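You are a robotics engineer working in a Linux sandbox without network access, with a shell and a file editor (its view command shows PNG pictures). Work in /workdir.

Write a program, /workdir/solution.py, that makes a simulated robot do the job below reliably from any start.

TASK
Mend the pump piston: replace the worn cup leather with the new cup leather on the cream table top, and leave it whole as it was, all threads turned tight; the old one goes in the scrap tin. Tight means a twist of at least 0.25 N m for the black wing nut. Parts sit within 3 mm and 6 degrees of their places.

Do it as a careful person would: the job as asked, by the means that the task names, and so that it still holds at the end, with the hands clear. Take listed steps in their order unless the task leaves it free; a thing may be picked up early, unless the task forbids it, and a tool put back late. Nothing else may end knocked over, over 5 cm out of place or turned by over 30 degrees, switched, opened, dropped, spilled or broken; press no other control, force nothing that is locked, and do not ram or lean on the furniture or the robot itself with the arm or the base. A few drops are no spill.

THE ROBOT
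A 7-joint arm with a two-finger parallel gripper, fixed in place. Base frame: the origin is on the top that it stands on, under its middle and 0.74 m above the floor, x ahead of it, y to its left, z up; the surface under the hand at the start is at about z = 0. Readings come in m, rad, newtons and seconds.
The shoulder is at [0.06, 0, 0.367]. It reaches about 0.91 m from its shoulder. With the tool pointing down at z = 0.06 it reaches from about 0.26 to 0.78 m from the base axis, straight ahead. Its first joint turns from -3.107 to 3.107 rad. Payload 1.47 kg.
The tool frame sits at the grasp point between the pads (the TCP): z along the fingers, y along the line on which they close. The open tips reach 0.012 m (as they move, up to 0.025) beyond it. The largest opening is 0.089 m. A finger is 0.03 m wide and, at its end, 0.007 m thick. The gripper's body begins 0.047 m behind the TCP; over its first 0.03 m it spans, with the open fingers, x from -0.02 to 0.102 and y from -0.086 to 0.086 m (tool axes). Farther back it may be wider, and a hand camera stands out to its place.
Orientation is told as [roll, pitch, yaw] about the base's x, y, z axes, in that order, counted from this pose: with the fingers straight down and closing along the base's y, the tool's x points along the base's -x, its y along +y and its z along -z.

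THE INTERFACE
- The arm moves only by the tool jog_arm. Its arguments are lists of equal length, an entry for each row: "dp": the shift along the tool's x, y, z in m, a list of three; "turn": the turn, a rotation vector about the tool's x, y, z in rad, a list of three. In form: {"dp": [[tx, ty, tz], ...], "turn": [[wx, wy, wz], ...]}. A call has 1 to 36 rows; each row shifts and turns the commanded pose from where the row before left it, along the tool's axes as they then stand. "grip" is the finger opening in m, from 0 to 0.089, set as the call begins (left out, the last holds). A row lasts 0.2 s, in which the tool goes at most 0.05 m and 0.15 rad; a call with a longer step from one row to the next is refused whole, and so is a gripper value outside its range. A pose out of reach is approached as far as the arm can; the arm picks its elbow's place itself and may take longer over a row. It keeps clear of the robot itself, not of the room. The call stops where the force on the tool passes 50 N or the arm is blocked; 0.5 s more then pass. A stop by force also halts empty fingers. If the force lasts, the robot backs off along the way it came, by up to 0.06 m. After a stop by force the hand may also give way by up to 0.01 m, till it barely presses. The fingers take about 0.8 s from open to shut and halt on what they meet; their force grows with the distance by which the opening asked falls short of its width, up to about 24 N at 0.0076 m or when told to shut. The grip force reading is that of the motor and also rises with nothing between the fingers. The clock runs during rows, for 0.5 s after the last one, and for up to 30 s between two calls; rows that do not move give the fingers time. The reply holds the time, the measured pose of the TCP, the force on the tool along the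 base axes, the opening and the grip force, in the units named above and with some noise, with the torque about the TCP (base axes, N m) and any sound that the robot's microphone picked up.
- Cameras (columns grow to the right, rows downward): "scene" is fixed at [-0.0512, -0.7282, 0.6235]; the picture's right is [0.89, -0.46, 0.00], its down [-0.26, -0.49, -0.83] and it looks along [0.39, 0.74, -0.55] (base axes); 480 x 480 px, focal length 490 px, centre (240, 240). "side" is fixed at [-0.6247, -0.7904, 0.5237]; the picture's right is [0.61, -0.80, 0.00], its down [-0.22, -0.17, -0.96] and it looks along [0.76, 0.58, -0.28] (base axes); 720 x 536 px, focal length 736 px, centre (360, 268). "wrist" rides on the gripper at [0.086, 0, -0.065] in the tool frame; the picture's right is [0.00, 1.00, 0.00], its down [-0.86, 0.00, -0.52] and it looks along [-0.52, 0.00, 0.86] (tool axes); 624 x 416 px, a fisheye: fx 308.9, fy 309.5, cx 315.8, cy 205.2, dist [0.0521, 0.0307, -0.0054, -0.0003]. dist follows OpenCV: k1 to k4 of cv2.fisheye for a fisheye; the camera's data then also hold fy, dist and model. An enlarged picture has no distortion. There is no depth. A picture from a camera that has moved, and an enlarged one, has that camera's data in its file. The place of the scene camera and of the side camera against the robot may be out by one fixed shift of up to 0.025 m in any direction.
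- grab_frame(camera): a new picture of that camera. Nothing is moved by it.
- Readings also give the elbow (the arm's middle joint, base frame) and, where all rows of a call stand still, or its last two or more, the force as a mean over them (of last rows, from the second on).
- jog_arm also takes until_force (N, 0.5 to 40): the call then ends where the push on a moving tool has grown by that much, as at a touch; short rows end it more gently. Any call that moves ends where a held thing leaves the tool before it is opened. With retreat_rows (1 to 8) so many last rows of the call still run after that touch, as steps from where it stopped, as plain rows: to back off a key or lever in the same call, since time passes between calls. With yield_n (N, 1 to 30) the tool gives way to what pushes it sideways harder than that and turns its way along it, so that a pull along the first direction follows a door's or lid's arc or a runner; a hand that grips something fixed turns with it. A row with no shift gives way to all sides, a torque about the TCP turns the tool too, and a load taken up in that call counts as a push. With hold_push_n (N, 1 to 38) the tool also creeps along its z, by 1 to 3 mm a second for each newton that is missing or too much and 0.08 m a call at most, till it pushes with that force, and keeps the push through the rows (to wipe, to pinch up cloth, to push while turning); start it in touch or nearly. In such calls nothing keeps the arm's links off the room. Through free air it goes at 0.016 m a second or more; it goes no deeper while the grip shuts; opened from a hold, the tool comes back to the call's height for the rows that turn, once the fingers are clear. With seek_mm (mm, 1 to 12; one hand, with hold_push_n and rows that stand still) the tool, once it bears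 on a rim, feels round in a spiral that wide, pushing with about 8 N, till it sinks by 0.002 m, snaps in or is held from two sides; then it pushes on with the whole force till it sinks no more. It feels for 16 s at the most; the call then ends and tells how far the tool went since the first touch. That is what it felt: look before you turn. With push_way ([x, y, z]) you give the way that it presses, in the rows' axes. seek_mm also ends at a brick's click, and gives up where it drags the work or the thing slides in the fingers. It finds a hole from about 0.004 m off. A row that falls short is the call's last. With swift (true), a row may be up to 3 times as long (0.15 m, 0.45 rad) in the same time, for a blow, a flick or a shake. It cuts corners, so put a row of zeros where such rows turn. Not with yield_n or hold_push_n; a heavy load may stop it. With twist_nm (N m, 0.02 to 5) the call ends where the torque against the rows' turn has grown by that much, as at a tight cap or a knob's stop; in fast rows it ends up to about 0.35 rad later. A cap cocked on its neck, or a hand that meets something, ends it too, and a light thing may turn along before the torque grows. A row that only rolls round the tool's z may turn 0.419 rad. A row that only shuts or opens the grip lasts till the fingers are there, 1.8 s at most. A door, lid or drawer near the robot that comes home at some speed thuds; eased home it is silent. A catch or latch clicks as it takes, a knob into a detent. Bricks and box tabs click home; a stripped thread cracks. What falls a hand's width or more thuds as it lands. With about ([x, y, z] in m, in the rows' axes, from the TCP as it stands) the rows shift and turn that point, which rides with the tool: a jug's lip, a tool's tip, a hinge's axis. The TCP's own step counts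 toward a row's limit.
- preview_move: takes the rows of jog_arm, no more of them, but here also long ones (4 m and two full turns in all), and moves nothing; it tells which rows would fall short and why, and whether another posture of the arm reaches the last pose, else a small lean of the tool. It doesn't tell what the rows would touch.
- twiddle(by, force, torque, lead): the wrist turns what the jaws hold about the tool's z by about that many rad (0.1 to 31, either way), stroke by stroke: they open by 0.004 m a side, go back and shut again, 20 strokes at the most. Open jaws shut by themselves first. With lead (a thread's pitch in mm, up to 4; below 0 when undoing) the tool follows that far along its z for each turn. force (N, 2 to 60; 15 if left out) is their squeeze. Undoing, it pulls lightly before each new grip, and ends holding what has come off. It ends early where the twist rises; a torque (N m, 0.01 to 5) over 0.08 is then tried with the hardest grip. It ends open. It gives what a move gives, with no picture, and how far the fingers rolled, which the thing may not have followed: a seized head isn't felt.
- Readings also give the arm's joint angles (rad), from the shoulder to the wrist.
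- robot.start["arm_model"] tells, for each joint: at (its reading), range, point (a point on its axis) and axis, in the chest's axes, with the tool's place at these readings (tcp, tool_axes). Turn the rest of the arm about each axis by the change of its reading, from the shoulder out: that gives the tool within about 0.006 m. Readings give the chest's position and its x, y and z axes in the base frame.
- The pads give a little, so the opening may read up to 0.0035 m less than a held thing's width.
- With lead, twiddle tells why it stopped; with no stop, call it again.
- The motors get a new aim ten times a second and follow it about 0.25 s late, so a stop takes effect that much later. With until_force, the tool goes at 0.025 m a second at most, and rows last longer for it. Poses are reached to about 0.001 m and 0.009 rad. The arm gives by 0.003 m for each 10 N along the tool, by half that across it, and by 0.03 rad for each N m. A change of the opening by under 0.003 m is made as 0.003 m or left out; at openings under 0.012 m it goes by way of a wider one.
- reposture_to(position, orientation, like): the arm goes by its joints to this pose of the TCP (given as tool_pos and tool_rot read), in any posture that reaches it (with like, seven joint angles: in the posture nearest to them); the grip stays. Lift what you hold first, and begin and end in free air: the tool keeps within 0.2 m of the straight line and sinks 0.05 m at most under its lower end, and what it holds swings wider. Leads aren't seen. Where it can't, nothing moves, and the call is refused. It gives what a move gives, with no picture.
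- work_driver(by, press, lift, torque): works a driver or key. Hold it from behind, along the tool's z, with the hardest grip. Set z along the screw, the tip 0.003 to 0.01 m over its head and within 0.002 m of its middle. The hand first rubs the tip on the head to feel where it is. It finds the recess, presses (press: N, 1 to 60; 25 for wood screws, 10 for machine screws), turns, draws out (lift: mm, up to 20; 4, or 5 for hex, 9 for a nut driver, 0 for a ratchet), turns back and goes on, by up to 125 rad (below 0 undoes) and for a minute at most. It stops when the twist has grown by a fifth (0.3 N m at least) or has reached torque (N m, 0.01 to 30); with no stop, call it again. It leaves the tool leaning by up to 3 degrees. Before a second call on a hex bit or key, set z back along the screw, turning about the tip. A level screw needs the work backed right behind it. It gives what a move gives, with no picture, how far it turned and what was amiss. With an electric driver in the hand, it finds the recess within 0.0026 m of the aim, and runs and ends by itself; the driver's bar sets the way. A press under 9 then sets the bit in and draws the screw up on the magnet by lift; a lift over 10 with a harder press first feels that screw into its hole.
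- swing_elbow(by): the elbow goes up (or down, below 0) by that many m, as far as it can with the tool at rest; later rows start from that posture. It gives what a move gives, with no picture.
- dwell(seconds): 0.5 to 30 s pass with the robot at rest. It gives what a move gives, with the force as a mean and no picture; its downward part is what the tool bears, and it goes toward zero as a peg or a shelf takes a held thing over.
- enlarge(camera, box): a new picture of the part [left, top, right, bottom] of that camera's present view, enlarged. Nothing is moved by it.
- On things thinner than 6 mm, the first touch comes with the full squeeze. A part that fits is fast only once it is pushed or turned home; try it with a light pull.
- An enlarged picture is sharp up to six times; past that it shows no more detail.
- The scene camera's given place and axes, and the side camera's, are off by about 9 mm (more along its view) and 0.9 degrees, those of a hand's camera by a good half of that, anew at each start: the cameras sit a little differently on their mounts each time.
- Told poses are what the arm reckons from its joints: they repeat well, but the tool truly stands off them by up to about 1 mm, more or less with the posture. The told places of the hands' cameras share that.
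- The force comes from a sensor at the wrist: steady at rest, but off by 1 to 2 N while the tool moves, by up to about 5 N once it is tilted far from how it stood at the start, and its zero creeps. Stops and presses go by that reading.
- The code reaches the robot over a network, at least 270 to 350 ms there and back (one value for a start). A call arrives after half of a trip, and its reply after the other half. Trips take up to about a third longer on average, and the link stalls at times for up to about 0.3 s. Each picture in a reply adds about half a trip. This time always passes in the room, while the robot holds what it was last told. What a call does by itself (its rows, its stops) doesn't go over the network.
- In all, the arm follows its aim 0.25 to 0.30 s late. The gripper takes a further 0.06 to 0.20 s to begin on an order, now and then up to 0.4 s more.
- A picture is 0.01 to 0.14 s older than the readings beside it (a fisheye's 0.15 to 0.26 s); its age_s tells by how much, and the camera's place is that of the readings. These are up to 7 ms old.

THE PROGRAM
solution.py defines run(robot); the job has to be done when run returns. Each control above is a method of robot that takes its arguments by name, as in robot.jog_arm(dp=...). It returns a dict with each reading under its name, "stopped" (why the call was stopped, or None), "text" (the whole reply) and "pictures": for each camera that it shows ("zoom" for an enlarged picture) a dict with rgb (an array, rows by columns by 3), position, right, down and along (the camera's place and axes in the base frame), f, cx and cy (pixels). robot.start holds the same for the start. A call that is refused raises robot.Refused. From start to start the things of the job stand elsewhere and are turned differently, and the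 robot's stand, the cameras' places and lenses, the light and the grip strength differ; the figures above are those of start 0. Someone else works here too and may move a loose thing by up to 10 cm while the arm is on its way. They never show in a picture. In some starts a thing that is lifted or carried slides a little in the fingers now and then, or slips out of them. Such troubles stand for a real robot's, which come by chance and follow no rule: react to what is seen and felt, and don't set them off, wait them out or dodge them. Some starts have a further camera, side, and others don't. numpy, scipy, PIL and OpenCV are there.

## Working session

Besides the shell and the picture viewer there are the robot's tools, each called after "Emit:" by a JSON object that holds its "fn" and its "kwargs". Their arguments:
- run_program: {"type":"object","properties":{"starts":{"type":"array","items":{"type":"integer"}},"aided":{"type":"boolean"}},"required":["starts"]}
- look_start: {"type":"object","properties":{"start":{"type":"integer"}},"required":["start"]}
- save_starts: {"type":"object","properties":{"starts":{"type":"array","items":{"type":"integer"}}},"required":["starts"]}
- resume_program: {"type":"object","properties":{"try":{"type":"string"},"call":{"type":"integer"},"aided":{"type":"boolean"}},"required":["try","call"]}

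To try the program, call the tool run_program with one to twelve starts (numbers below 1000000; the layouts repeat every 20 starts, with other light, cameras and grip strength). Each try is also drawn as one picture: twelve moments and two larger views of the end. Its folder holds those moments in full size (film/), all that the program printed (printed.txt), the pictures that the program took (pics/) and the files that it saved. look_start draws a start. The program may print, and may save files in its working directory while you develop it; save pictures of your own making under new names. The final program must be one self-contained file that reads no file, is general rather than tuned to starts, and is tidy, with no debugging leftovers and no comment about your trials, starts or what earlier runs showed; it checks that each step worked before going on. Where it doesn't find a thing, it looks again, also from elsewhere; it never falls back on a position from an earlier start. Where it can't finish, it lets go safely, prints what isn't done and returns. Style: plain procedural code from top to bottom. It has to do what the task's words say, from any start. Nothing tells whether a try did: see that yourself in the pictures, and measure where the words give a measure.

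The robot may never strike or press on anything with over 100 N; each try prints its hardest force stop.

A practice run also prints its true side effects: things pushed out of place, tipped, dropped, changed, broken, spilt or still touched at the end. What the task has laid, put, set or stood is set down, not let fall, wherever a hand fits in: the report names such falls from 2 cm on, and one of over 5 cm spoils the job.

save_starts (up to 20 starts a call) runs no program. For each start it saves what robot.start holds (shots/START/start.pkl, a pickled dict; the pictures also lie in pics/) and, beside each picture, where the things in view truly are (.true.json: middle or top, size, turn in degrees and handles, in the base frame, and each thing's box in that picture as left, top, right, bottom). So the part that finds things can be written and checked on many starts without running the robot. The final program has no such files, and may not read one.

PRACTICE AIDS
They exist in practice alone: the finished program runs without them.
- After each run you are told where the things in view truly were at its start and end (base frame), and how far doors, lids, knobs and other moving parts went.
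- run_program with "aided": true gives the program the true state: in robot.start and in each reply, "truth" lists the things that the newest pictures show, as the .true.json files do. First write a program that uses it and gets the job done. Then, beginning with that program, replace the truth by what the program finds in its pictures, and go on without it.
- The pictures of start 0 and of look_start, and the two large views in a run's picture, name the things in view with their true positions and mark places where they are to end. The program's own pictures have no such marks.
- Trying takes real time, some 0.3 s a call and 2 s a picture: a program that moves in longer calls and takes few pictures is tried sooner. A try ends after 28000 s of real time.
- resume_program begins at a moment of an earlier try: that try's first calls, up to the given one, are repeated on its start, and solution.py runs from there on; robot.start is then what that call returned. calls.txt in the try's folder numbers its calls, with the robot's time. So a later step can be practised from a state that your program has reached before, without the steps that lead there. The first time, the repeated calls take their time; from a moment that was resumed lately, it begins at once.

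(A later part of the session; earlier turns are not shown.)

Emit:
{"fn": "run_program", "kwargs": {"starts": [41,43,44,46,48,49,50,52,54,57,59,45], "aided": true}}

```text
start 41: the program ran to its end; ended at 57 s after 29 calls; force stops 0; side effects: none; picture: runs/011_start41/film.png
truly, at the start (base frame, m): valve cage middle [0.29, -0.2, 0.028], turned -90.0 degrees; cup leather middle [0.156, -0.181, 0.008], turned -114.0 degrees; brass spacer middle [0.29, -0.2, 0.057], turned -90.0 degrees; cup leather middle [0.29, -0.2, 0.077], turned -90.0 degrees; iron keeper middle [0.29, -0.2, 0.086], turned -90.0 degrees; black wing nut middle [0.29, -0.2, 0.108], turned -90.0 degrees; worn cup leather middle [0.29, -0.2, 0.048], turned -90.0 degrees; scrap tin top [0.312, 0.019, 0.004], turned -96.0 degrees
truly, at the end (base frame, m): valve cage middle [0.29, -0.2, 0.028], turned -90.0 degrees; cup leather middle [0.156, -0.181, 0.008], turned -114.0 degrees; brass spacer middle [0.29, -0.2, 0.057], turned -90.0 degrees; cup leather middle [0.29, -0.2, 0.077], turned -90.0 degrees; iron keeper middle [0.29, -0.2, 0.086], turned -90.0 degrees; black wing nut middle [0.29, -0.2, 0.108], turned -90.0 degrees; worn cup leather middle [0.29, -0.2, 0.048], turned -90.0 degrees; scrap tin top [0.312, 0.019, 0.004], turned -96.0 degrees; scrap tin middle [0.312, 0.019, 0.018], turned -96.0 degrees; pump piston leaflet middle [0.542, -0.155, 0.133], turned -87.0 degrees

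start 43: the program ran to its end; ended at 54 s after 29 calls; force stops 0; side effects: none; picture: runs/011_start43/film.png
truly, at the start (base frame, m): valve cage middle [0.39, -0.1, 0.028], turned -90.0 degrees; cup leather middle [0.288, -0.109, 0.008], turned -36.0 degrees; brass spacer middle [0.39, -0.1, 0.057], turned -90.0 degrees; cup leather middle [0.39, -0.1, 0.077], turned -90.0 degrees; iron keeper middle [0.39, -0.1, 0.086], turned -90.0 degrees; black wing nut middle [0.39, -0.1, 0.108], turned -90.0 degrees; worn cup leather middle [0.39, -0.1, 0.048], turned -90.0 degrees; scrap tin top [0.335, 0.213, 0.004], turned -63.0 degrees; pump piston leaflet middle [0.602, -0.066, 0.133], turned -106.0 degrees; scrap tin middle [0.335, 0.213, 0.018], turned -63.0 degrees
truly, at the end (base frame, m): valve cage middle [0.39, -0.1, 0.028], turned -90.0 degrees; cup leather middle [0.288, -0.109, 0.008], turned -36.0 degrees; brass spacer middle [0.39, -0.1, 0.057], turned -90.0 degrees; cup leather middle [0.39, -0.1, 0.077], turned -90.0 degrees; iron keeper middle [0.39, -0.1, 0.086], turned -90.0 degrees; black wing nut middle [0.39, -0.1, 0.108], turned -90.0 degrees; worn cup leather middle [0.39, -0.1, 0.048], turned -90.0 degrees; scrap tin top [0.335, 0.213, 0.004], turned -63.0 degrees; scrap tin middle [0.335, 0.213, 0.018], turned -63.0 degrees; pump piston leaflet middle [0.602, -0.066, 0.133], turned -106.0 degrees; pump handle middle [0.5, 0.535, 0.012], turned -90.0 degrees

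start 44: the program ran to its end; ended at 57 s after 29 calls; force stops 0; side effects: none; picture: runs/011_start44/film.png
truly, at the start (base frame, m): valve cage middle [0.34, -0.1, 0.028], turned -90.0 degrees; cup leather middle [0.251, -0.095, 0.008], turned 167.0 degrees; brass spacer middle [0.34, -0.1, 0.057], turned -90.0 degrees; cup leather middle [0.34, -0.1, 0.077], turned -90.0 degrees; iron keeper middle [0.34, -0.1, 0.086], turned -90.0 degrees; black wing nut middle [0.34, -0.1, 0.108], turned -90.0 degrees; worn cup leather middle [0.34, -0.1, 0.048], turned -90.0 degrees; scrap tin top [0.289, 0.232, 0.004], turned -130.0 degrees; pump piston leaflet middle [0.608, -0.133, 0.133], turned -85.0 degrees; pump barrel middle [0.64, -0.5, 0.13], turned -90.0 degrees; tallow pot middle [0.34, -0.53, 0.031], turned -90.0 degrees
truly, at the end (base frame, m): valve cage middle [0.34, -0.1, 0.028], turned -90.0 degrees; cup leather middle [0.251, -0.095, 0.008], turned 167.0 degrees; brass spacer middle [0.34, -0.1, 0.057], turned -90.0 degrees; cup leather middle [0.34, -0.1, 0.077], turned -90.0 degrees; iron keeper middle [0.34, -0.1, 0.086], turned -90.0 degrees; black wing nut middle [0.34, -0.1, 0.108], turned -90.0 degrees; worn cup leather middle [0.34, -0.1, 0.048], turned -90.0 degrees; scrap tin top [0.289, 0.232, 0.004], turned -130.0 degrees; scrap tin middle [0.289, 0.232, 0.018], turned -130.0 degrees; pump handle middle [0.45, 0.535, 0.012], turned -90.0 degrees

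start 46: the program ran to its end; ended at 54 s after 29 calls; force stops 0; side effects: none; picture: runs/011_start46/film.png
truly, at the start (base frame, m): valve cage middle [0.39, -0.15, 0.028], turned -90.0 degrees; cup leather middle [0.425, -0.055, 0.008], turned -100.0 degrees; brass spacer middle [0.39, -0.15, 0.057], turned -90.0 degrees; cup leather middle [0.39, -0.15, 0.077], turned -90.0 degrees; iron keeper middle [0.39, -0.15, 0.086], turned -90.0 degrees; black wing nut middle [0.39, -0.15, 0.108], turned -90.0 degrees; worn cup leather middle [0.39, -0.15, 0.048], turned -90.0 degrees; scrap tin top [0.271, 0.211, 0.004], turned -73.0 degrees; pump piston leaflet middle [0.62, -0.003, 0.133], turned -81.0 degrees
truly, at the end (base frame, m): valve cage middle [0.39, -0.15, 0.028], turned -90.0 degrees; cup leather middle [0.425, -0.055, 0.008], turned -100.0 degrees; brass spacer middle [0.39, -0.15, 0.057], turned -90.0 degrees; cup leather middle [0.39, -0.15, 0.077], turned -90.0 degrees; iron keeper middle [0.39, -0.15, 0.086], turned -90.0 degrees; black wing nut middle [0.39, -0.15, 0.108], turned -90.0 degrees; worn cup leather middle [0.39, -0.15, 0.048], turned -90.0 degrees; scrap tin top [0.271, 0.211, 0.004], turned -73.0 degrees; scrap tin middle [0.271, 0.211, 0.018], turned -73.0 degrees; pump handle middle [0.5, 0.485, 0.012], turned -90.0 degrees; pump piston leaflet middle [0.62, -0.003, 0.133], turned -81.0 degrees

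start 48: the program ran to its end; ended at 61 s after 29 calls; force stops 0; side effects: none; picture: runs/011_start48/film.png
truly, at the start (base frame, m): valve cage middle [0.29, -0.15, 0.028], turned -90.0 degrees; cup leather middle [0.153, -0.319, 0.008], turned -43.0 degrees; brass spacer middle [0.29, -0.15, 0.057], turned -90.0 degrees; cup leather middle [0.29, -0.15, 0.077], turned -90.0 degrees; iron keeper middle [0.29, -0.15, 0.086], turned -90.0 degrees; black wing nut middle [0.29, -0.15, 0.108], turned -90.0 degrees; worn cup leather middle [0.29, -0.15, 0.048], turned -90.0 degrees; scrap tin top [0.289, 0.106, 0.004], turned -86.0 degrees; pump piston leaflet middle [0.518, -0.076, 0.133], turned -73.0 degrees; scrap tin middle [0.289, 0.106, 0.018], turned -86.0 degrees
truly, at the end (base frame, m): valve cage middle [0.29, -0.15, 0.028], turned -90.0 degrees; cup leather middle [0.153, -0.319, 0.008], turned -43.0 degrees; brass spacer middle [0.29, -0.15, 0.057], turned -90.0 degrees; cup leather middle [0.29, -0.15, 0.077], turned -90.0 degrees; iron keeper middle [0.29, -0.15, 0.086], turned -90.0 degrees; black wing nut middle [0.29, -0.15, 0.108], turned -90.0 degrees; worn cup leather middle [0.29, -0.15, 0.048], turned -90.0 degrees; scrap tin top [0.289, 0.106, 0.004], turned -86.0 degrees; scrap tin middle [0.289, 0.106, 0.018], turned -86.0 degrees; pump piston leaflet middle [0.518, -0.076, 0.133], turned -73.0 degrees; pump handle middle [0.4, 0.485, 0.012], turned -90.0 degrees

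start 49: the program ran to its end; ended at 52 s after 29 calls; force stops 0; side effects: none; picture: runs/011_start49/film.png
truly, at the start (base frame, m): valve cage middle [0.559, 0.007, 0.028], turned -135.0 degrees; cup leather middle [0.474, -0.1, 0.008], turned -78.0 degrees; brass spacer middle [0.559, 0.007, 0.057], turned -135.0 degrees; cup leather middle [0.559, 0.007, 0.077], turned -135.0 degrees; iron keeper middle [0.559, 0.007, 0.086], turned -135.0 degrees; black wing nut middle [0.559, 0.007, 0.108], turned -135.0 degrees; worn cup leather middle [0.559, 0.007, 0.048], turned -135.0 degrees; scrap tin top [0.697, 0.257, 0.004], turned -134.0 degrees; scrap tin middle [0.697, 0.257, 0.018], turned -134.0 degrees
truly, at the end (base frame, m): valve cage middle [0.559, 0.007, 0.028], turned -135.0 degrees; cup leather middle [0.474, -0.1, 0.008], turned -78.0 degrees; brass spacer middle [0.559, 0.007, 0.057], turned -135.0 degrees; cup leather middle [0.559, 0.007, 0.077], turned -135.0 degrees; iron keeper middle [0.559, 0.007, 0.086], turned -135.0 degrees; black wing nut middle [0.559, 0.007, 0.108], turned -135.0 degrees; worn cup leather middle [0.559, 0.007, 0.048], turned -135.0 degrees; scrap tin top [0.697, 0.257, 0.004], turned -134.0 degrees; scrap tin middle [0.697, 0.257, 0.018], turned -134.0 degrees; pump piston leaflet middle [0.866, 0.022, 0.133], turned -128.0 degrees; pump handle middle [1.085, 0.378, 0.012], turned -135.0 degrees

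start 50: the program ran to its end; ended at 56 s after 29 calls; force stops 0; side effects: none; picture: runs/011_start50/film.png
truly, at the start (base frame, m): valve cage middle [0.4, -0.39, 0.028], turned -180.0 degrees; cup leather middle [0.3, -0.366, 0.008], turned 83.0 degrees; brass spacer middle [0.4, -0.39, 0.057], turned -180.0 degrees; cup leather middle [0.4, -0.39, 0.077], turned -180.0 degrees; iron keeper middle [0.4, -0.39, 0.086], turned -180.0 degrees; black wing nut middle [0.4, -0.39, 0.108], turned -180.0 degrees; worn cup leather middle [0.4, -0.39, 0.048], turned -180.0 degrees; scrap tin top [0.633, -0.266, 0.004], turned -155.0 degrees; scrap tin middle [0.633, -0.266, 0.018], turned -155.0 degrees
truly, at the end (base frame, m): valve cage middle [0.4, -0.39, 0.028], turned -180.0 degrees; cup leather middle [0.3, -0.366, 0.008], turned 83.0 degrees; brass spacer middle [0.4, -0.39, 0.057], turned -180.0 degrees; cup leather middle [0.4, -0.39, 0.077], turned -180.0 degrees; iron keeper middle [0.4, -0.39, 0.086], turned -180.0 degrees; black wing nut middle [0.4, -0.39, 0.108], turned -180.0 degrees; worn cup leather middle [0.4, -0.39, 0.048], turned -180.0 degrees; scrap tin top [0.633, -0.266, 0.004], turned -155.0 degrees; scrap tin middle [0.633, -0.266, 0.018], turned -155.0 degrees; pump piston leaflet middle [0.491, -0.628, 0.133], turned 177.0 degrees

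start 52: the program ran to its end; ended at 55 s after 30 calls; force stops 0; side effects: none; picture: runs/011_start52/film.png
truly, at the start (base frame, m): valve cage middle [0.3, -0.39, 0.028], turned -180.0 degrees; cup leather middle [0.357, -0.48, 0.008], turned -62.0 degrees; brass spacer middle [0.3, -0.39, 0.057], turned -180.0 degrees; cup leather middle [0.3, -0.39, 0.077], turned -180.0 degrees; iron keeper middle [0.3, -0.39, 0.086], turned -180.0 degrees; black wing nut middle [0.3, -0.39, 0.108], turned -180.0 degrees; worn cup leather middle [0.3, -0.39, 0.048], turned -180.0 degrees; scrap tin top [0.592, -0.356, 0.004], turned 151.0 degrees; tallow pot middle [-0.13, -0.39, 0.031], turned -180.0 degrees; pump barrel middle [-0.1, -0.69, 0.13], turned -180.0 degrees
truly, at the end (base frame, m): valve cage middle [0.3, -0.39, 0.028], turned -180.0 degrees; cup leather middle [0.357, -0.48, 0.008], turned -62.0 degrees; brass spacer middle [0.3, -0.39, 0.057], turned -180.0 degrees; cup leather middle [0.3, -0.39, 0.077], turned -180.0 degrees; iron keeper middle [0.3, -0.39, 0.086], turned -180.0 degrees; black wing nut middle [0.3, -0.39, 0.108], turned -180.0 degrees; worn cup leather middle [0.3, -0.39, 0.048], turned -180.0 degrees; scrap tin top [0.592, -0.356, 0.004], turned 151.0 degrees; scrap tin middle [0.592, -0.356, 0.018], turned 151.0 degrees; pump piston leaflet middle [0.505, -0.656, 0.133], turned -179.0 degrees; pump handle middle [0.935, -0.5, 0.012], turned 180.0 degrees

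start 54: the program ran to its end; ended at 57 s after 29 calls; force stops 0; side effects: none; picture: runs/011_start54/film.png
truly, at the start (base frame, m): valve cage middle [0.629, -0.078, 0.028], turned -45.0 degrees; cup leather middle [0.812, -0.117, 0.008], turned -83.0 degrees; brass spacer middle [0.629, -0.078, 0.057], turned -45.0 degrees; cup leather middle [0.629, -0.078, 0.077], turned -45.0 degrees; iron keeper middle [0.629, -0.078, 0.086], turned -45.0 degrees; black wing nut middle [0.629, -0.078, 0.108], turned -45.0 degrees; worn cup leather middle [0.629, -0.078, 0.048], turned -45.0 degrees; scrap tin top [0.325, 0.162, 0.004], turned -16.0 degrees
truly, at the end (base frame, m): valve cage middle [0.629, -0.078, 0.028], turned -45.0 degrees; cup leather middle [0.812, -0.117, 0.008], turned -83.0 degrees; brass spacer middle [0.629, -0.078, 0.057], turned -45.0 degrees; cup leather middle [0.629, -0.078, 0.077], turned -45.0 degrees; iron keeper middle [0.629, -0.078, 0.086], turned -45.0 degrees; black wing nut middle [0.629, -0.078, 0.108], turned -45.0 degrees; worn cup leather middle [0.629, -0.078, 0.048], turned -45.0 degrees; scrap tin top [0.325, 0.162, 0.004], turned -16.0 degrees; scrap tin middle [0.325, 0.162, 0.018], turned -16.0 degrees; pump piston leaflet middle [0.647, 0.21, 0.133], turned -32.0 degrees; pump handle middle [0.258, 0.449, 0.012], turned -45.0 degrees

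start 57: the program ran to its end; ended at 56 s after 29 calls; force stops 0; side effects: none; picture: runs/011_start57/film.png
truly, at the start (base frame, m): valve cage middle [0.39, -0.1, 0.028], turned -90.0 degrees; cup leather middle [0.457, -0.101, 0.008], turned -149.0 degrees; brass spacer middle [0.39, -0.1, 0.057], turned -90.0 degrees; cup leather middle [0.39, -0.1, 0.077], turned -90.0 degrees; iron keeper middle [0.39, -0.1, 0.086], turned -90.0 degrees; black wing nut middle [0.39, -0.1, 0.108], turned -90.0 degrees; worn cup leather middle [0.39, -0.1, 0.048], turned -90.0 degrees; scrap tin top [0.269, 0.151, 0.004], turned -82.0 degrees; pump piston leaflet middle [0.619, 0.067, 0.133], turned -93.0 degrees; pump barrel middle [0.69, -0.5, 0.13], turned -90.0 degrees
truly, at the end (base frame, m): valve cage middle [0.39, -0.1, 0.028], turned -90.0 degrees; cup leather middle [0.457, -0.101, 0.008], turned -149.0 degrees; brass spacer middle [0.39, -0.1, 0.057], turned -90.0 degrees; cup leather middle [0.39, -0.1, 0.077], turned -90.0 degrees; iron keeper middle [0.39, -0.1, 0.086], turned -90.0 degrees; black wing nut middle [0.39, -0.1, 0.108], turned -90.0 degrees; worn cup leather middle [0.39, -0.1, 0.048], turned -90.0 degrees; scrap tin top [0.269, 0.151, 0.004], turned -82.0 degrees; scrap tin middle [0.269, 0.151, 0.018], turned -82.0 degrees; pump piston leaflet middle [0.619, 0.067, 0.133], turned -93.0 degrees

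start 59: the program ran to its end; ended at 57 s after 29 calls; force stops 0; side effects: none; picture: runs/011_start59/film.png
truly, at the start (base frame, m): valve cage middle [0.29, -0.25, 0.028], turned -90.0 degrees; cup leather middle [0.24, -0.432, 0.008], turned 115.0 degrees; brass spacer middle [0.29, -0.25, 0.057], turned -90.0 degrees; cup leather middle [0.29, -0.25, 0.077], turned -90.0 degrees; iron keeper middle [0.29, -0.25, 0.086], turned -90.0 degrees; black wing nut middle [0.29, -0.25, 0.108], turned -90.0 degrees; worn cup leather middle [0.29, -0.25, 0.048], turned -90.0 degrees; scrap tin top [0.217, 0.085, 0.004], turned -63.0 degrees; tallow pot middle [0.29, -0.68, 0.031], turned -90.0 degrees
truly, at the end (base frame, m): valve cage middle [0.29, -0.25, 0.028], turned -90.0 degrees; cup leather middle [0.24, -0.432, 0.008], turned 115.0 degrees; brass spacer middle [0.29, -0.25, 0.057], turned -90.0 degrees; cup leather middle [0.29, -0.25, 0.077], turned -90.0 degrees; iron keeper middle [0.29, -0.25, 0.086], turned -90.0 degrees; black wing nut middle [0.29, -0.25, 0.108], turned -90.0 degrees; worn cup leather middle [0.29, -0.25, 0.048], turned -90.0 degrees; scrap tin top [0.217, 0.085, 0.004], turned -63.0 degrees; scrap tin middle [0.217, 0.085, 0.018], turned -63.0 degrees; pump handle middle [0.4, 0.385, 0.012], turned -90.0 degrees

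start 45: the program ran to its end; ended at 57 s after 29 calls; force stops 0; side effects: none; picture: runs/011_start45/film.png
truly, at the start (base frame, m): valve cage middle [0.34, 0.35, 0.028], turned -90.0 degrees; cup leather middle [0.245, 0.155, 0.008], turned -36.0 degrees; brass spacer middle [0.34, 0.35, 0.057], turned -90.0 degrees; cup leather middle [0.34, 0.35, 0.077], turned -90.0 degrees; iron keeper middle [0.34, 0.35, 0.086], turned -90.0 degrees; black wing nut middle [0.34, 0.35, 0.108], turned -90.0 degrees; worn cup leather middle [0.34, 0.35, 0.048], turned -90.0 degrees; scrap tin top [0.332, 0.659, 0.004], turned -92.0 degrees
truly, at the end (base frame, m): valve cage middle [0.34, 0.35, 0.028], turned -90.0 degrees; cup leather middle [0.245, 0.155, 0.008], turned -36.0 degrees; brass spacer middle [0.34, 0.35, 0.057], turned -90.0 degrees; cup leather middle [0.34, 0.35, 0.077], turned -90.0 degrees; iron keeper middle [0.34, 0.35, 0.086], turned -90.0 degrees; black wing nut middle [0.34, 0.35, 0.108], turned -90.0 degrees; worn cup leather middle [0.34, 0.35, 0.048], turned -90.0 degrees; scrap tin top [0.332, 0.659, 0.004], turned -92.0 degrees; scrap tin middle [0.332, 0.659, 0.018], turned -92.0 degrees; pump piston leaflet middle [0.552, 0.405, 0.133], turned -102.0 degrees; pump handle middle [0.45, 0.985, 0.012], turned -90.0 degrees
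```

```bash
cd /workdir; for d in runs/011*; do echo $d $(cat $d/info.txt); done
```

```text
runs/011_start41 [[-1.374, -0.204, 0.061, 1.99, 0.014, 1.354, 1.492], [-1.063, -0.609, -0.208], [-0.466, -0.602, 0.014], [0.094, -0.621, 0.276], [0.681, -0.691, 0.483]]
runs/011_start43 [[0.093, -0.204, -0.045, 1.991, -0.01, 1.351, -1.491], [0.529, -0.733, 0.599], [-0.054, -0.641, 0.391], [-0.625, -0.613, 0.155], [-1.192, -0.597, -0.094]]
runs/011_start44 [[-0.709, -0.202, 0.017, 1.99, 0.005, 1.353, 1.496], [-0.796, -0.665, -0.433], [-0.229, -0.607, -0.195], [0.335, -0.599, 0.061], [0.935, -0.625, 0.278]]
runs/011_start45 [[1.583, -0.202, 0.056, 1.991, 0.012, 1.353, -1.503], [1.087, -0.602, 0.145], [0.51, -0.604, -0.099], [-0.066, -0.637, -0.335], [-0.618, -0.716, -0.571]]
runs/011_start46 [[-0.614, -0.204, 0.042, 1.991, 0.01, 1.353, 1.494], [-0.761, -0.667, -0.461], [-0.201, -0.613, -0.218], [0.367, -0.599, 0.024], [0.935, -0.621, 0.279]]
runs/011_start48 [[-0.173, -0.202, 0.016, 1.991, 0.009, 1.351, 1.489], [-0.578, -0.745, -0.595], [-0.009, -0.641, -0.382], [0.579, -0.607, -0.161], [1.159, -0.6, 0.084]]
runs/011_start49 [[0.576, -0.201, -0.033, 1.988, -0.007, 1.356, -1.496], [0.691, -0.677, 0.478], [0.133, -0.613, 0.239], [-0.447, -0.597, -0.005], [-1.044, -0.625, -0.225]]
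runs/011_start50 [[-0.654, -0.201, 0.07, 1.988, 0.016, 1.354, 1.491], [-0.77, -0.667, -0.454], [-0.209, -0.613, -0.209], [0.363, -0.607, 0.035], [0.953, -0.62, 0.26]]
runs/011_start52 [[-1.525, -0.206, 0.075, 1.991, 0.016, 1.353, 1.484], [-1.122, -0.607, -0.155], [-0.546, -0.609, 0.086], [0.028, -0.628, 0.325], [0.609, -0.707, 0.545]]
runs/011_start54 [[-0.49, -0.206, -0.005, 1.993, 0.0, 1.349, 1.503], [-0.7, -0.684, -0.51], [-0.148, -0.618, -0.265], [0.41, -0.595, -0.01], [1.004, -0.613, 0.218]]
runs/011_start57 [[-0.55, -0.206, 0.03, 1.995, 0.005, 1.349, 1.497], [-0.737, -0.674, -0.483], [-0.182, -0.614, -0.232], [0.41, -0.606, -0.01], [0.965, -0.614, 0.251]]
runs/011_start59 [[-1.251, -0.206, -0.024, 1.995, -0.005, 1.347, 1.508], [-0.984, -0.616, -0.278], [-0.422, -0.602, -0.021], [0.164, -0.614, 0.208], [0.73, -0.663, 0.447]]
```

```bash
cd /workdir && ls && cat dev/motion.py && cat solution.py | tail -120
```

```text
dev
pics
runs
shots
solution.py
start0
import numpy as np, cv2, pickle, time
from scipy.spatial.transform import Rotation as Rot
DOWN = np.diag([-1.0, 1.0, -1.0])
SH = np.array([0.06,0.0])
S = {}
def wrap(a): return (a+np.pi)%(2*np.pi)-np.pi
def frame(heading, lean=0.0):
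    return Rot.from_euler('z',heading+np.pi).as_matrix() @ DOWN @ Rot.from_euler('y',lean).as_matrix()
def note(r):
    S['r']=r; S['p']=np.array(r['tool_pos']); S['R']=Rot.from_euler('xyz',r['tool_rot']).as_matrix()@DOWN
    return r
def azi(p): return np.arctan2(p[1]-SH[1],p[0]-SH[0])
def heading_now():
    y=S['R'][:,1]; h=np.arctan2(y[0],-y[1])
    q=S['r']['joint angles']
    guess=azi(S['p'])-q[6]
    return guess+wrap(h-guess)
def lean_now():
    return Rot.from_matrix(frame(heading_now()).T@S['R']).as_rotvec()[1]
def jog(poses,still=0,**kw):
    p,R=S['p'],S['R']; dp=[];tu=[]
    for p1,R1 in poses:
        dp.append((R.T@(p1-p)).tolist()); tu.append(Rot.from_matrix(R.T@R1).as_rotvec().tolist()); p,R=p1,R1
    dp+=[[0,0,0]]*still; tu+=[[0,0,0]]*still
    for i in range(0,len(dp),36):
        r=note(S['robot'].jog_arm(dp=dp[i:i+36],turn=tu[i:i+36],**kw))
        if r['stopped']: break
    return r
def go(p,heading=None,lean=None,step=0.04,still=0,**kw):
    p=np.array(p,float); p0=S['p']; h0=heading_now(); l0=lean_now()
    h=h0 if heading is None else heading; l=l0 if lean is None else lean
    a0,a1=azi(p0),azi(p); r0,r1=np.hypot(*(p0[:2]-SH)),np.hypot(*(p[:2]-SH))
    dist=np.linalg.norm([(a1-a0)*max(r0,r1),r1-r0,p[2]-p0[2]])
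    n=max(1,int(np.ceil(max(dist/step,np.hypot(h-h0,l-l0)/0.13))))
    poses=[]
    for t in np.arange(1,n+1)/n:
        a=a0+(a1-a0)*t; rr=r0+(r1-r0)*t
        poses.append((np.array([SH[0]+rr*np.cos(a),SH[1]+rr*np.sin(a),p0[2]+(p[2]-p0[2])*t]),frame(h0+(h-h0)*t,l0+(l-l0)*t)))
    return jog(poses,still,**kw)
def grip(w,n=1): return jog([],n,grip=w)
def roll(by,rise=0.0,rate=0.4,still=0,**kw):
    n=int(np.ceil(abs(by)/rate))
    return note(S['robot'].jog_arm(dp=[[0,0,-rise/n]]*n+[[0,0,0]]*still,turn=[[0,0,-by/n]]*n+[[0,0,0]]*still,**kw))
def begin(robot):
    S['robot']=robot; note(robot.start)
def truth(name,r=None):
    r=r or S['r']
    return [x for x in r['truth'] if x['name']==name and 'centre' in x]
def show(r,tag=''):
    print(tag,'t',r['time'],'p',r['tool_pos'],'rot',r['tool_rot'],'F',r.get('mean force',r['force']),'M',r['ft_torque'],'w',r['gripper_width'],r['grasp_force'],'q',r['joint angles'],r['stopped'] or '')
def tr(name,cam='wrist'):
    r=S['robot'].grab_frame(camera=cam); t=truth(name,r)
    return [(x['centre'],x['yaw'],x['tilt']) for x in t]
def rel(rows,**kw):
    return note(S['robot'].jog_arm(dp=[list(map(float,r[:3])) for r in rows],turn=[[0,0,float(r[3]) if len(r)>3 else 0.0] for r in rows],**kw))
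Z=[0,0,0]
def ext(w): return 0.012+np.sqrt(0.055**2-(0.035465-0.0445+w/2)**2)-0.042039
def show(r,tag=''):
    print(tag,r['time'],r['tool_pos'],r['tool_rot'],'F',r.get('mean force',r['force']),'M',r['ft_torque'],'w',r['gripper_width'],r['stopped'] or '')
LOG=[]
def snap(tag,box=None,cam='wrist'):
    r=S['robot'].enlarge(camera=cam,box=box) if box else S['robot'].grab_frame(camera=cam)
    pic=list(r['pictures'].values())[0]
    LOG.append(dict(tag=tag,pic=pic,p=S['p'],R=S['R'],w=S['r']['gripper_width'],truth=r.get('truth')))
    pickle.dump(LOG[-1],open('snap_%03d_%s.pkl'%(len(LOG),tag),'wb'))
    return r
def exact(p,h,lean=0,**kw):
    r=go(p,h,lean,**kw)
    if np.linalg.norm(S['p']-p)>0.0006: r=go(p,h,lean)
    return r
import numpy as np, cv2, pickle, time
from scipy.spatial.transform import Rotation as Rot
DOWN = np.diag([-1.0, 1.0, -1.0])
SH = np.array([0.06,0.0])
S = {}
def wrap(a): return (a+np.pi)%(2*np.pi)-np.pi
def frame(heading, lean=0.0):
    return Rot.from_euler('z',heading+np.pi).as_matrix() @ DOWN @ Rot.from_euler('y',lean).as_matrix()
def note(r):
    S['r']=r; S['p']=np.array(r['tool_pos']); S['R']=Rot.from_euler('xyz',r['tool_rot']).as_matrix()@DOWN
    return r
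def azi(p): return np.arctan2(p[1]-SH[1],p[0]-SH[0])
def heading_now():
    y=S['R'][:,1]; h=np.arctan2(y[0],-y[1])
    q=S['r']['joint angles']
    guess=azi(S['p'])-q[6]
    return guess+wrap(h-guess)
def lean_now():
    return Rot.from_matrix(frame(heading_now()).T@S['R']).as_rotvec()[1]
def jog(poses,still=0,**kw):
    p,R=S['p'],S['R']; dp=[];tu=[]
    for p1,R1 in poses:
        dp.append((R.T@(p1-p)).tolist()); tu.append(Rot.from_matrix(R.T@R1).as_rotvec().tolist()); p,R=p1,R1
    dp+=[[0,0,0]]*still; tu+=[[0,0,0]]*still
    for i in range(0,len(dp),36):
        r=note(S['robot'].jog_arm(dp=dp[i:i+36],turn=tu[i:i+36],**kw))
        if r['stopped']: break
    return r
def go(p,heading=None,lean=None,step=0.04,still=0,**kw):
    p=np.array(p,float); p0=S['p']; h0=heading_now(); l0=lean_now()
    h=h0 if heading is None else heading; l=l0 if lean is None else lean
    a0,a1=azi(p0),azi(p); r0,r1=np.hypot(*(p0[:2]-SH)),np.hypot(*(p[:2]-SH))
    dist=np.linalg.norm([(a1-a0)*max(r0,r1),r1-r0,p[2]-p0[2]])
    n=max(1,int(np.ceil(max(dist/step,np.hypot(h-h0,l-l0)/0.13))))
    poses=[]
    for t in np.arange(1,n+1)/n:
        a=a0+(a1-a0)*t; rr=r0+(r1-r0)*t
        poses.append((np.array([SH[0]+rr*np.cos(a),SH[1]+rr*np.sin(a),p0[2]+(p[2]-p0[2])*t]),frame(h0+(h-h0)*t,l0+(l-l0)*t)))
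    return jog(poses,still,**kw)
def grip(w,n=1): return jog([],n,grip=w)
def roll(by,rise=0.0,rate=0.4,still=0,**kw):
    n=int(np.ceil(abs(by)/rate))
    return note(S['robot'].jog_arm(dp=[[0,0,-rise/n]]*n+[[0,0,0]]*still,turn=[[0,0,-by/n]]*n+[[0,0,0]]*still,**kw))
def begin(robot):
    S['robot']=robot; note(robot.start)
def truth(name,r=None):
    r=r or S['r']
    return [x for x in r['truth'] if x['name']==name and 'centre' in x]
def show(r,tag=''):
    print(tag,'t',r['time'],'p',r['tool_pos'],'rot',r['tool_rot'],'F',r.get('mean force',r['force']),'M',r['ft_torque'],'w',r['gripper_width'],r['grasp_force'],'q',r['joint angles'],r['stopped'] or '')
def tr(name,cam='wrist'):
    r=S['robot'].grab_frame(camera=cam); t=truth(name,r)
    return [(x['centre'],x['yaw'],x['tilt']) for x in t]
def rel(rows,**kw):
    return note(S['robot'].jog_arm(dp=[list(map(float,r[:3])) for r in rows],turn=[[0,0,float(r[3]) if len(r)>3 else 0.0] for r in rows],**kw))
Z=[0,0,0]
def ext(w): return 0.012+np.sqrt(0.055**2-(0.035465-0.0445+w/2)**2)-0.042039
def show(r,tag=''):
    print(tag,r['time'],r['tool_pos'],r['tool_rot'],'F',r.get('mean force',r['force']),'M',r['ft_torque'],'w',r['gripper_width'],r['stopped'] or '')
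LOG=[]
def snap(tag,box=None,cam='wrist'):
    r=S['robot'].enlarge(camera=cam,box=box) if box else S['robot'].grab_frame(camera=cam)
    pic=list(r['pictures'].values())[0]
    LOG.append(dict(tag=tag,pic=pic,p=S['p'],R=S['R'],w=S['r']['gripper_width'],truth=r.get('truth')))
    pickle.dump(LOG[-1],open('snap_%03d_%s.pkl'%(len(LOG),tag),'wb'))
    return r
def exact(p,h,lean=0,**kw):
    r=go(p,h,lean,**kw)
    if np.linalg.norm(S['p']-p)>0.0006: r=go(p,h,lean)
    return r
def at(a,r,z): return np.array([SH[0]+r*np.cos(a),r*np.sin(a),z])
def axes(p): return np.array([p['right'],p['down'],p['along']]).T
def box(pt,rad):
    w=S['w']; c=S['p']+S['R']@S['ct']; A=S['R']@S['cR']
    P=(np.array(pt)+rad*np.array([[1,0,0],[-1,0,0],[0,1,0],[0,-1,0],[0,0,0]])@A.T-c)@A
    uv=cv2.fisheye.projectPoints(P[None],np.zeros(3),np.zeros(3),np.array([[w['f'],0,w['cx']],[0,w['fy'],w['cy']],[0,0,1.]]),w['dist'])[0][0]
    H,W=w['rgb'].shape[:2]
    lo=np.clip(uv.min(0),0,[W,H]); hi=np.clip(uv.max(0),0,[W,H])
    return [int(lo[0]),int(lo[1]),int(hi[0]),int(hi[1])]
def run(robot):
    begin(robot)
    w=S['w']=robot.start['pictures']['wrist']; S['ct']=S['R'].T@(w['position']-S['p']); S['cR']=S['R'].T@axes(w)
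    a=azi(S['p']); out=[]
    go(at(a,0.42,0.42),a+np.clip(heading_now()-a,-1.5,1.5),0)
    for r_,d in [(0.42,heading_now()-a),(0.42,0),(0.35,0),(0.5,0)]:
        try:
            r=note(robot.reposture_to(position=at(a,r_,0.42).tolist(),orientation=[0,0,wrap(a+d+np.pi)],like=[a,-0.2,0,2.0,0,1.3,-d])); break
        except robot.Refused as e: out.append('refused')
    out.append(S['r']['joint angles'])
    T={}
    for a in [-1.3,-0.45,0.4,1.25][::1 if a<0 else -1]:
        r=go(at(a,0.42,0.42),a,0.55,still=1); out.append(r['joint angles'][:3])
        r=snap('survey')
        for t in r['truth']:
            if t['name']!='cup leather' or t['centre'][2]<0.02: T[t['name']]=np.array(t.get('centre',t.get('top')))
    c=T['valve cage']; a=azi(c)
    for d,z,back in [(-2.4,0.25,0.03),(-2.4,0.15,0),(-0.8,0.15,0),(0.8,0.15,0),(2.4,0.15,0),(0.8,0.2,0.06)]:
        h=a+d
        if z>0.22: go([c[0]-back*np.cos(h),c[1]-back*np.sin(h),0.33],h,0)
        r=go([c[0]-back*np.cos(h),c[1]-back*np.sin(h),z],h,0,still=1)
        snap('calib',box([c[0],c[1],0.065],0.085))
    c=T['cup leather']; a=azi(c)
    r=go([c[0],c[1],0.16],a+0.3,0.3 if np.hypot(*(c[:2]-SH))>0.68 else 0,still=1)
    snap('leather',box(c,0.06)); snap('leatherraw')
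    c=T['scrap tin']; a=azi(c)
    go([*S['p'][:2],0.2])
    r=go([c[0],c[1],0.2],a+2,0,still=1)
    snap('tin')
    open('info.txt','w').write(str(out))
```

View /workdir/start0/pics/000_scene.png

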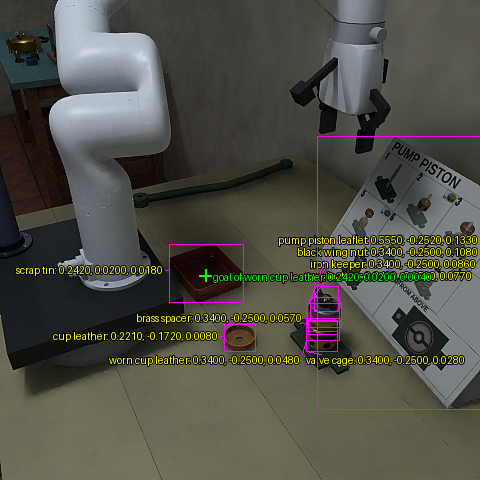

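```bash
cd /workdir && cat dev/mont.py && ls runs/011_start41 && python3 - <<'E'
import pickle,glob,cv2,numpy as np
rows=[]
for s in [41,43,44,45,46,48]:
    fs=sorted(glob.glob(f'runs/011_start{s}/snap_*survey.pkl'))
    rows.append(np.hstack([cv2.resize(pickle.load(open(f,'rb'))['pic']['rgb'],(468,312),interpolation=cv2.INTER_AREA) for f in fs]))
cv2.imwrite('/tmp/a.png',np.vstack(rows)[:,:,::-1])
d=pickle.load(open(fs[1],'rb')); print(d['truth']); print({k:v for k,v in d['pic'].items() if k!='rgb'})
E
```

```text
import sys
from PIL import Image, ImageDraw
def mont(files,out,cols=3,size=None):
    ims=[Image.open(f).convert('RGB') if isinstance(f,str) else Image.fromarray(f) for f in files]
    if size: ims=[im.resize((size,int(im.size[1]*size/im.size[0])),Image.LANCZOS) for im in ims]
    w=max(i.size[0] for i in ims);h=max(i.size[1] for i in ims)
    M=Image.new('RGB',(w*cols,h*((len(ims)+cols-1)//cols)))
    for i,im in enumerate(ims):
        M.paste(im,((i%cols)*w,(i//cols)*h))
        ImageDraw.Draw(M).text(((i%cols)*w+3,(i//cols)*h+3),files[i].split('/')[-1] if isinstance(files[i],str) else str(i),fill=(255,255,0))
    M.save(out)
if __name__=='__main__':
    mont(sys.argv[4:],sys.argv[1],int(sys.argv[2]),int(sys.argv[3]))
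calls.txt
film
film.png
info.txt
pics
printed.txt
snap_001_survey.pkl
snap_002_survey.pkl
snap_003_survey.pkl
snap_004_survey.pkl
snap_005_calib.pkl
snap_006_calib.pkl
snap_007_calib.pkl
snap_008_calib.pkl
snap_009_calib.pkl
snap_010_calib.pkl
snap_011_leather.pkl
snap_012_leatherraw.pkl
snap_013_tin.pkl
solution.py
[{'name': 'valve cage', 'centre': [0.29, -0.15, 0.028], 'size': [0.052, 0.052, 0.024], 'yaw': -90.0, 'tilt': 0, 'foot_top_z': [0.016, 0.04]}, {'name': 'cup leather', 'centre': [0.153, -0.319, 0.008], 'size': [0.056, 0.056, 0.015], 'yaw': -43.0, 'tilt': 0, 'foot_top_z': [0.0, 0.015]}, {'name': 'brass spacer', 'centre': [0.29, -0.15, 0.057], 'size': [0.046, 0.046, 0.026], 'yaw': -90.0, 'tilt': 0, 'foot_top_z': [0.044, 0.07]}, {'name': 'cup leather', 'centre': [0.29, -0.15, 0.077], 'size': [0.056, 0.056, 0.015], 'yaw': -90.0, 'tilt': 0, 'foot_top_z': [0.07, 0.085]}, {'name': 'iron keeper', 'centre': [0.29, -0.15, 0.086], 'size': [0.046, 0.046, 0.024], 'yaw': -90.0, 'tilt': 0, 'foot_top_z': [0.074, 0.098]}, {'name': 'black wing nut', 'centre': [0.29, -0.15, 0.108], 'size': [0.056, 0.023, 0.02], 'yaw': -90.0, 'tilt': 0, 'foot_top_z': [0.098, 0.118]}, {'name': 'worn cup leather', 'centre': [0.29, -0.15, 0.048], 'size': [0.056, 0.056, 0.015], 'yaw': -90.0, 'tilt': 0, 'foot_top_z': [0.04, 0.055]}, {'name': 'scrap tin', 'top': [0.289, 0.106, 0.004], 'size': [0.12, 0.1], 'yaw': -86.0}, {'name': 'pump piston leaflet', 'centre': [0.518, -0.076, 0.133], 'size': [0.42, 0.193, 0.265], 'yaw': -73.0, 'tilt': 0, 'foot_top_z': [0.0, 0.265]}]
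{'position': array([ 0.4753, -0.2003,  0.5207]), 'right': array([-0.4338, -0.901 ,  0.0015]), 'down': array([-0.901 ,  0.4338, -0.0026]), 'along': array([ 0.0018, -0.0025, -1.    ]), 'f': 308.9, 'cx': 315.8, 'cy': 205.2, 'fy': 309.5, 'dist': array([ 0.0521,  0.0307, -0.0054, -0.0003]), 'model': 'fisheye', 'age_s': 0.247}
```

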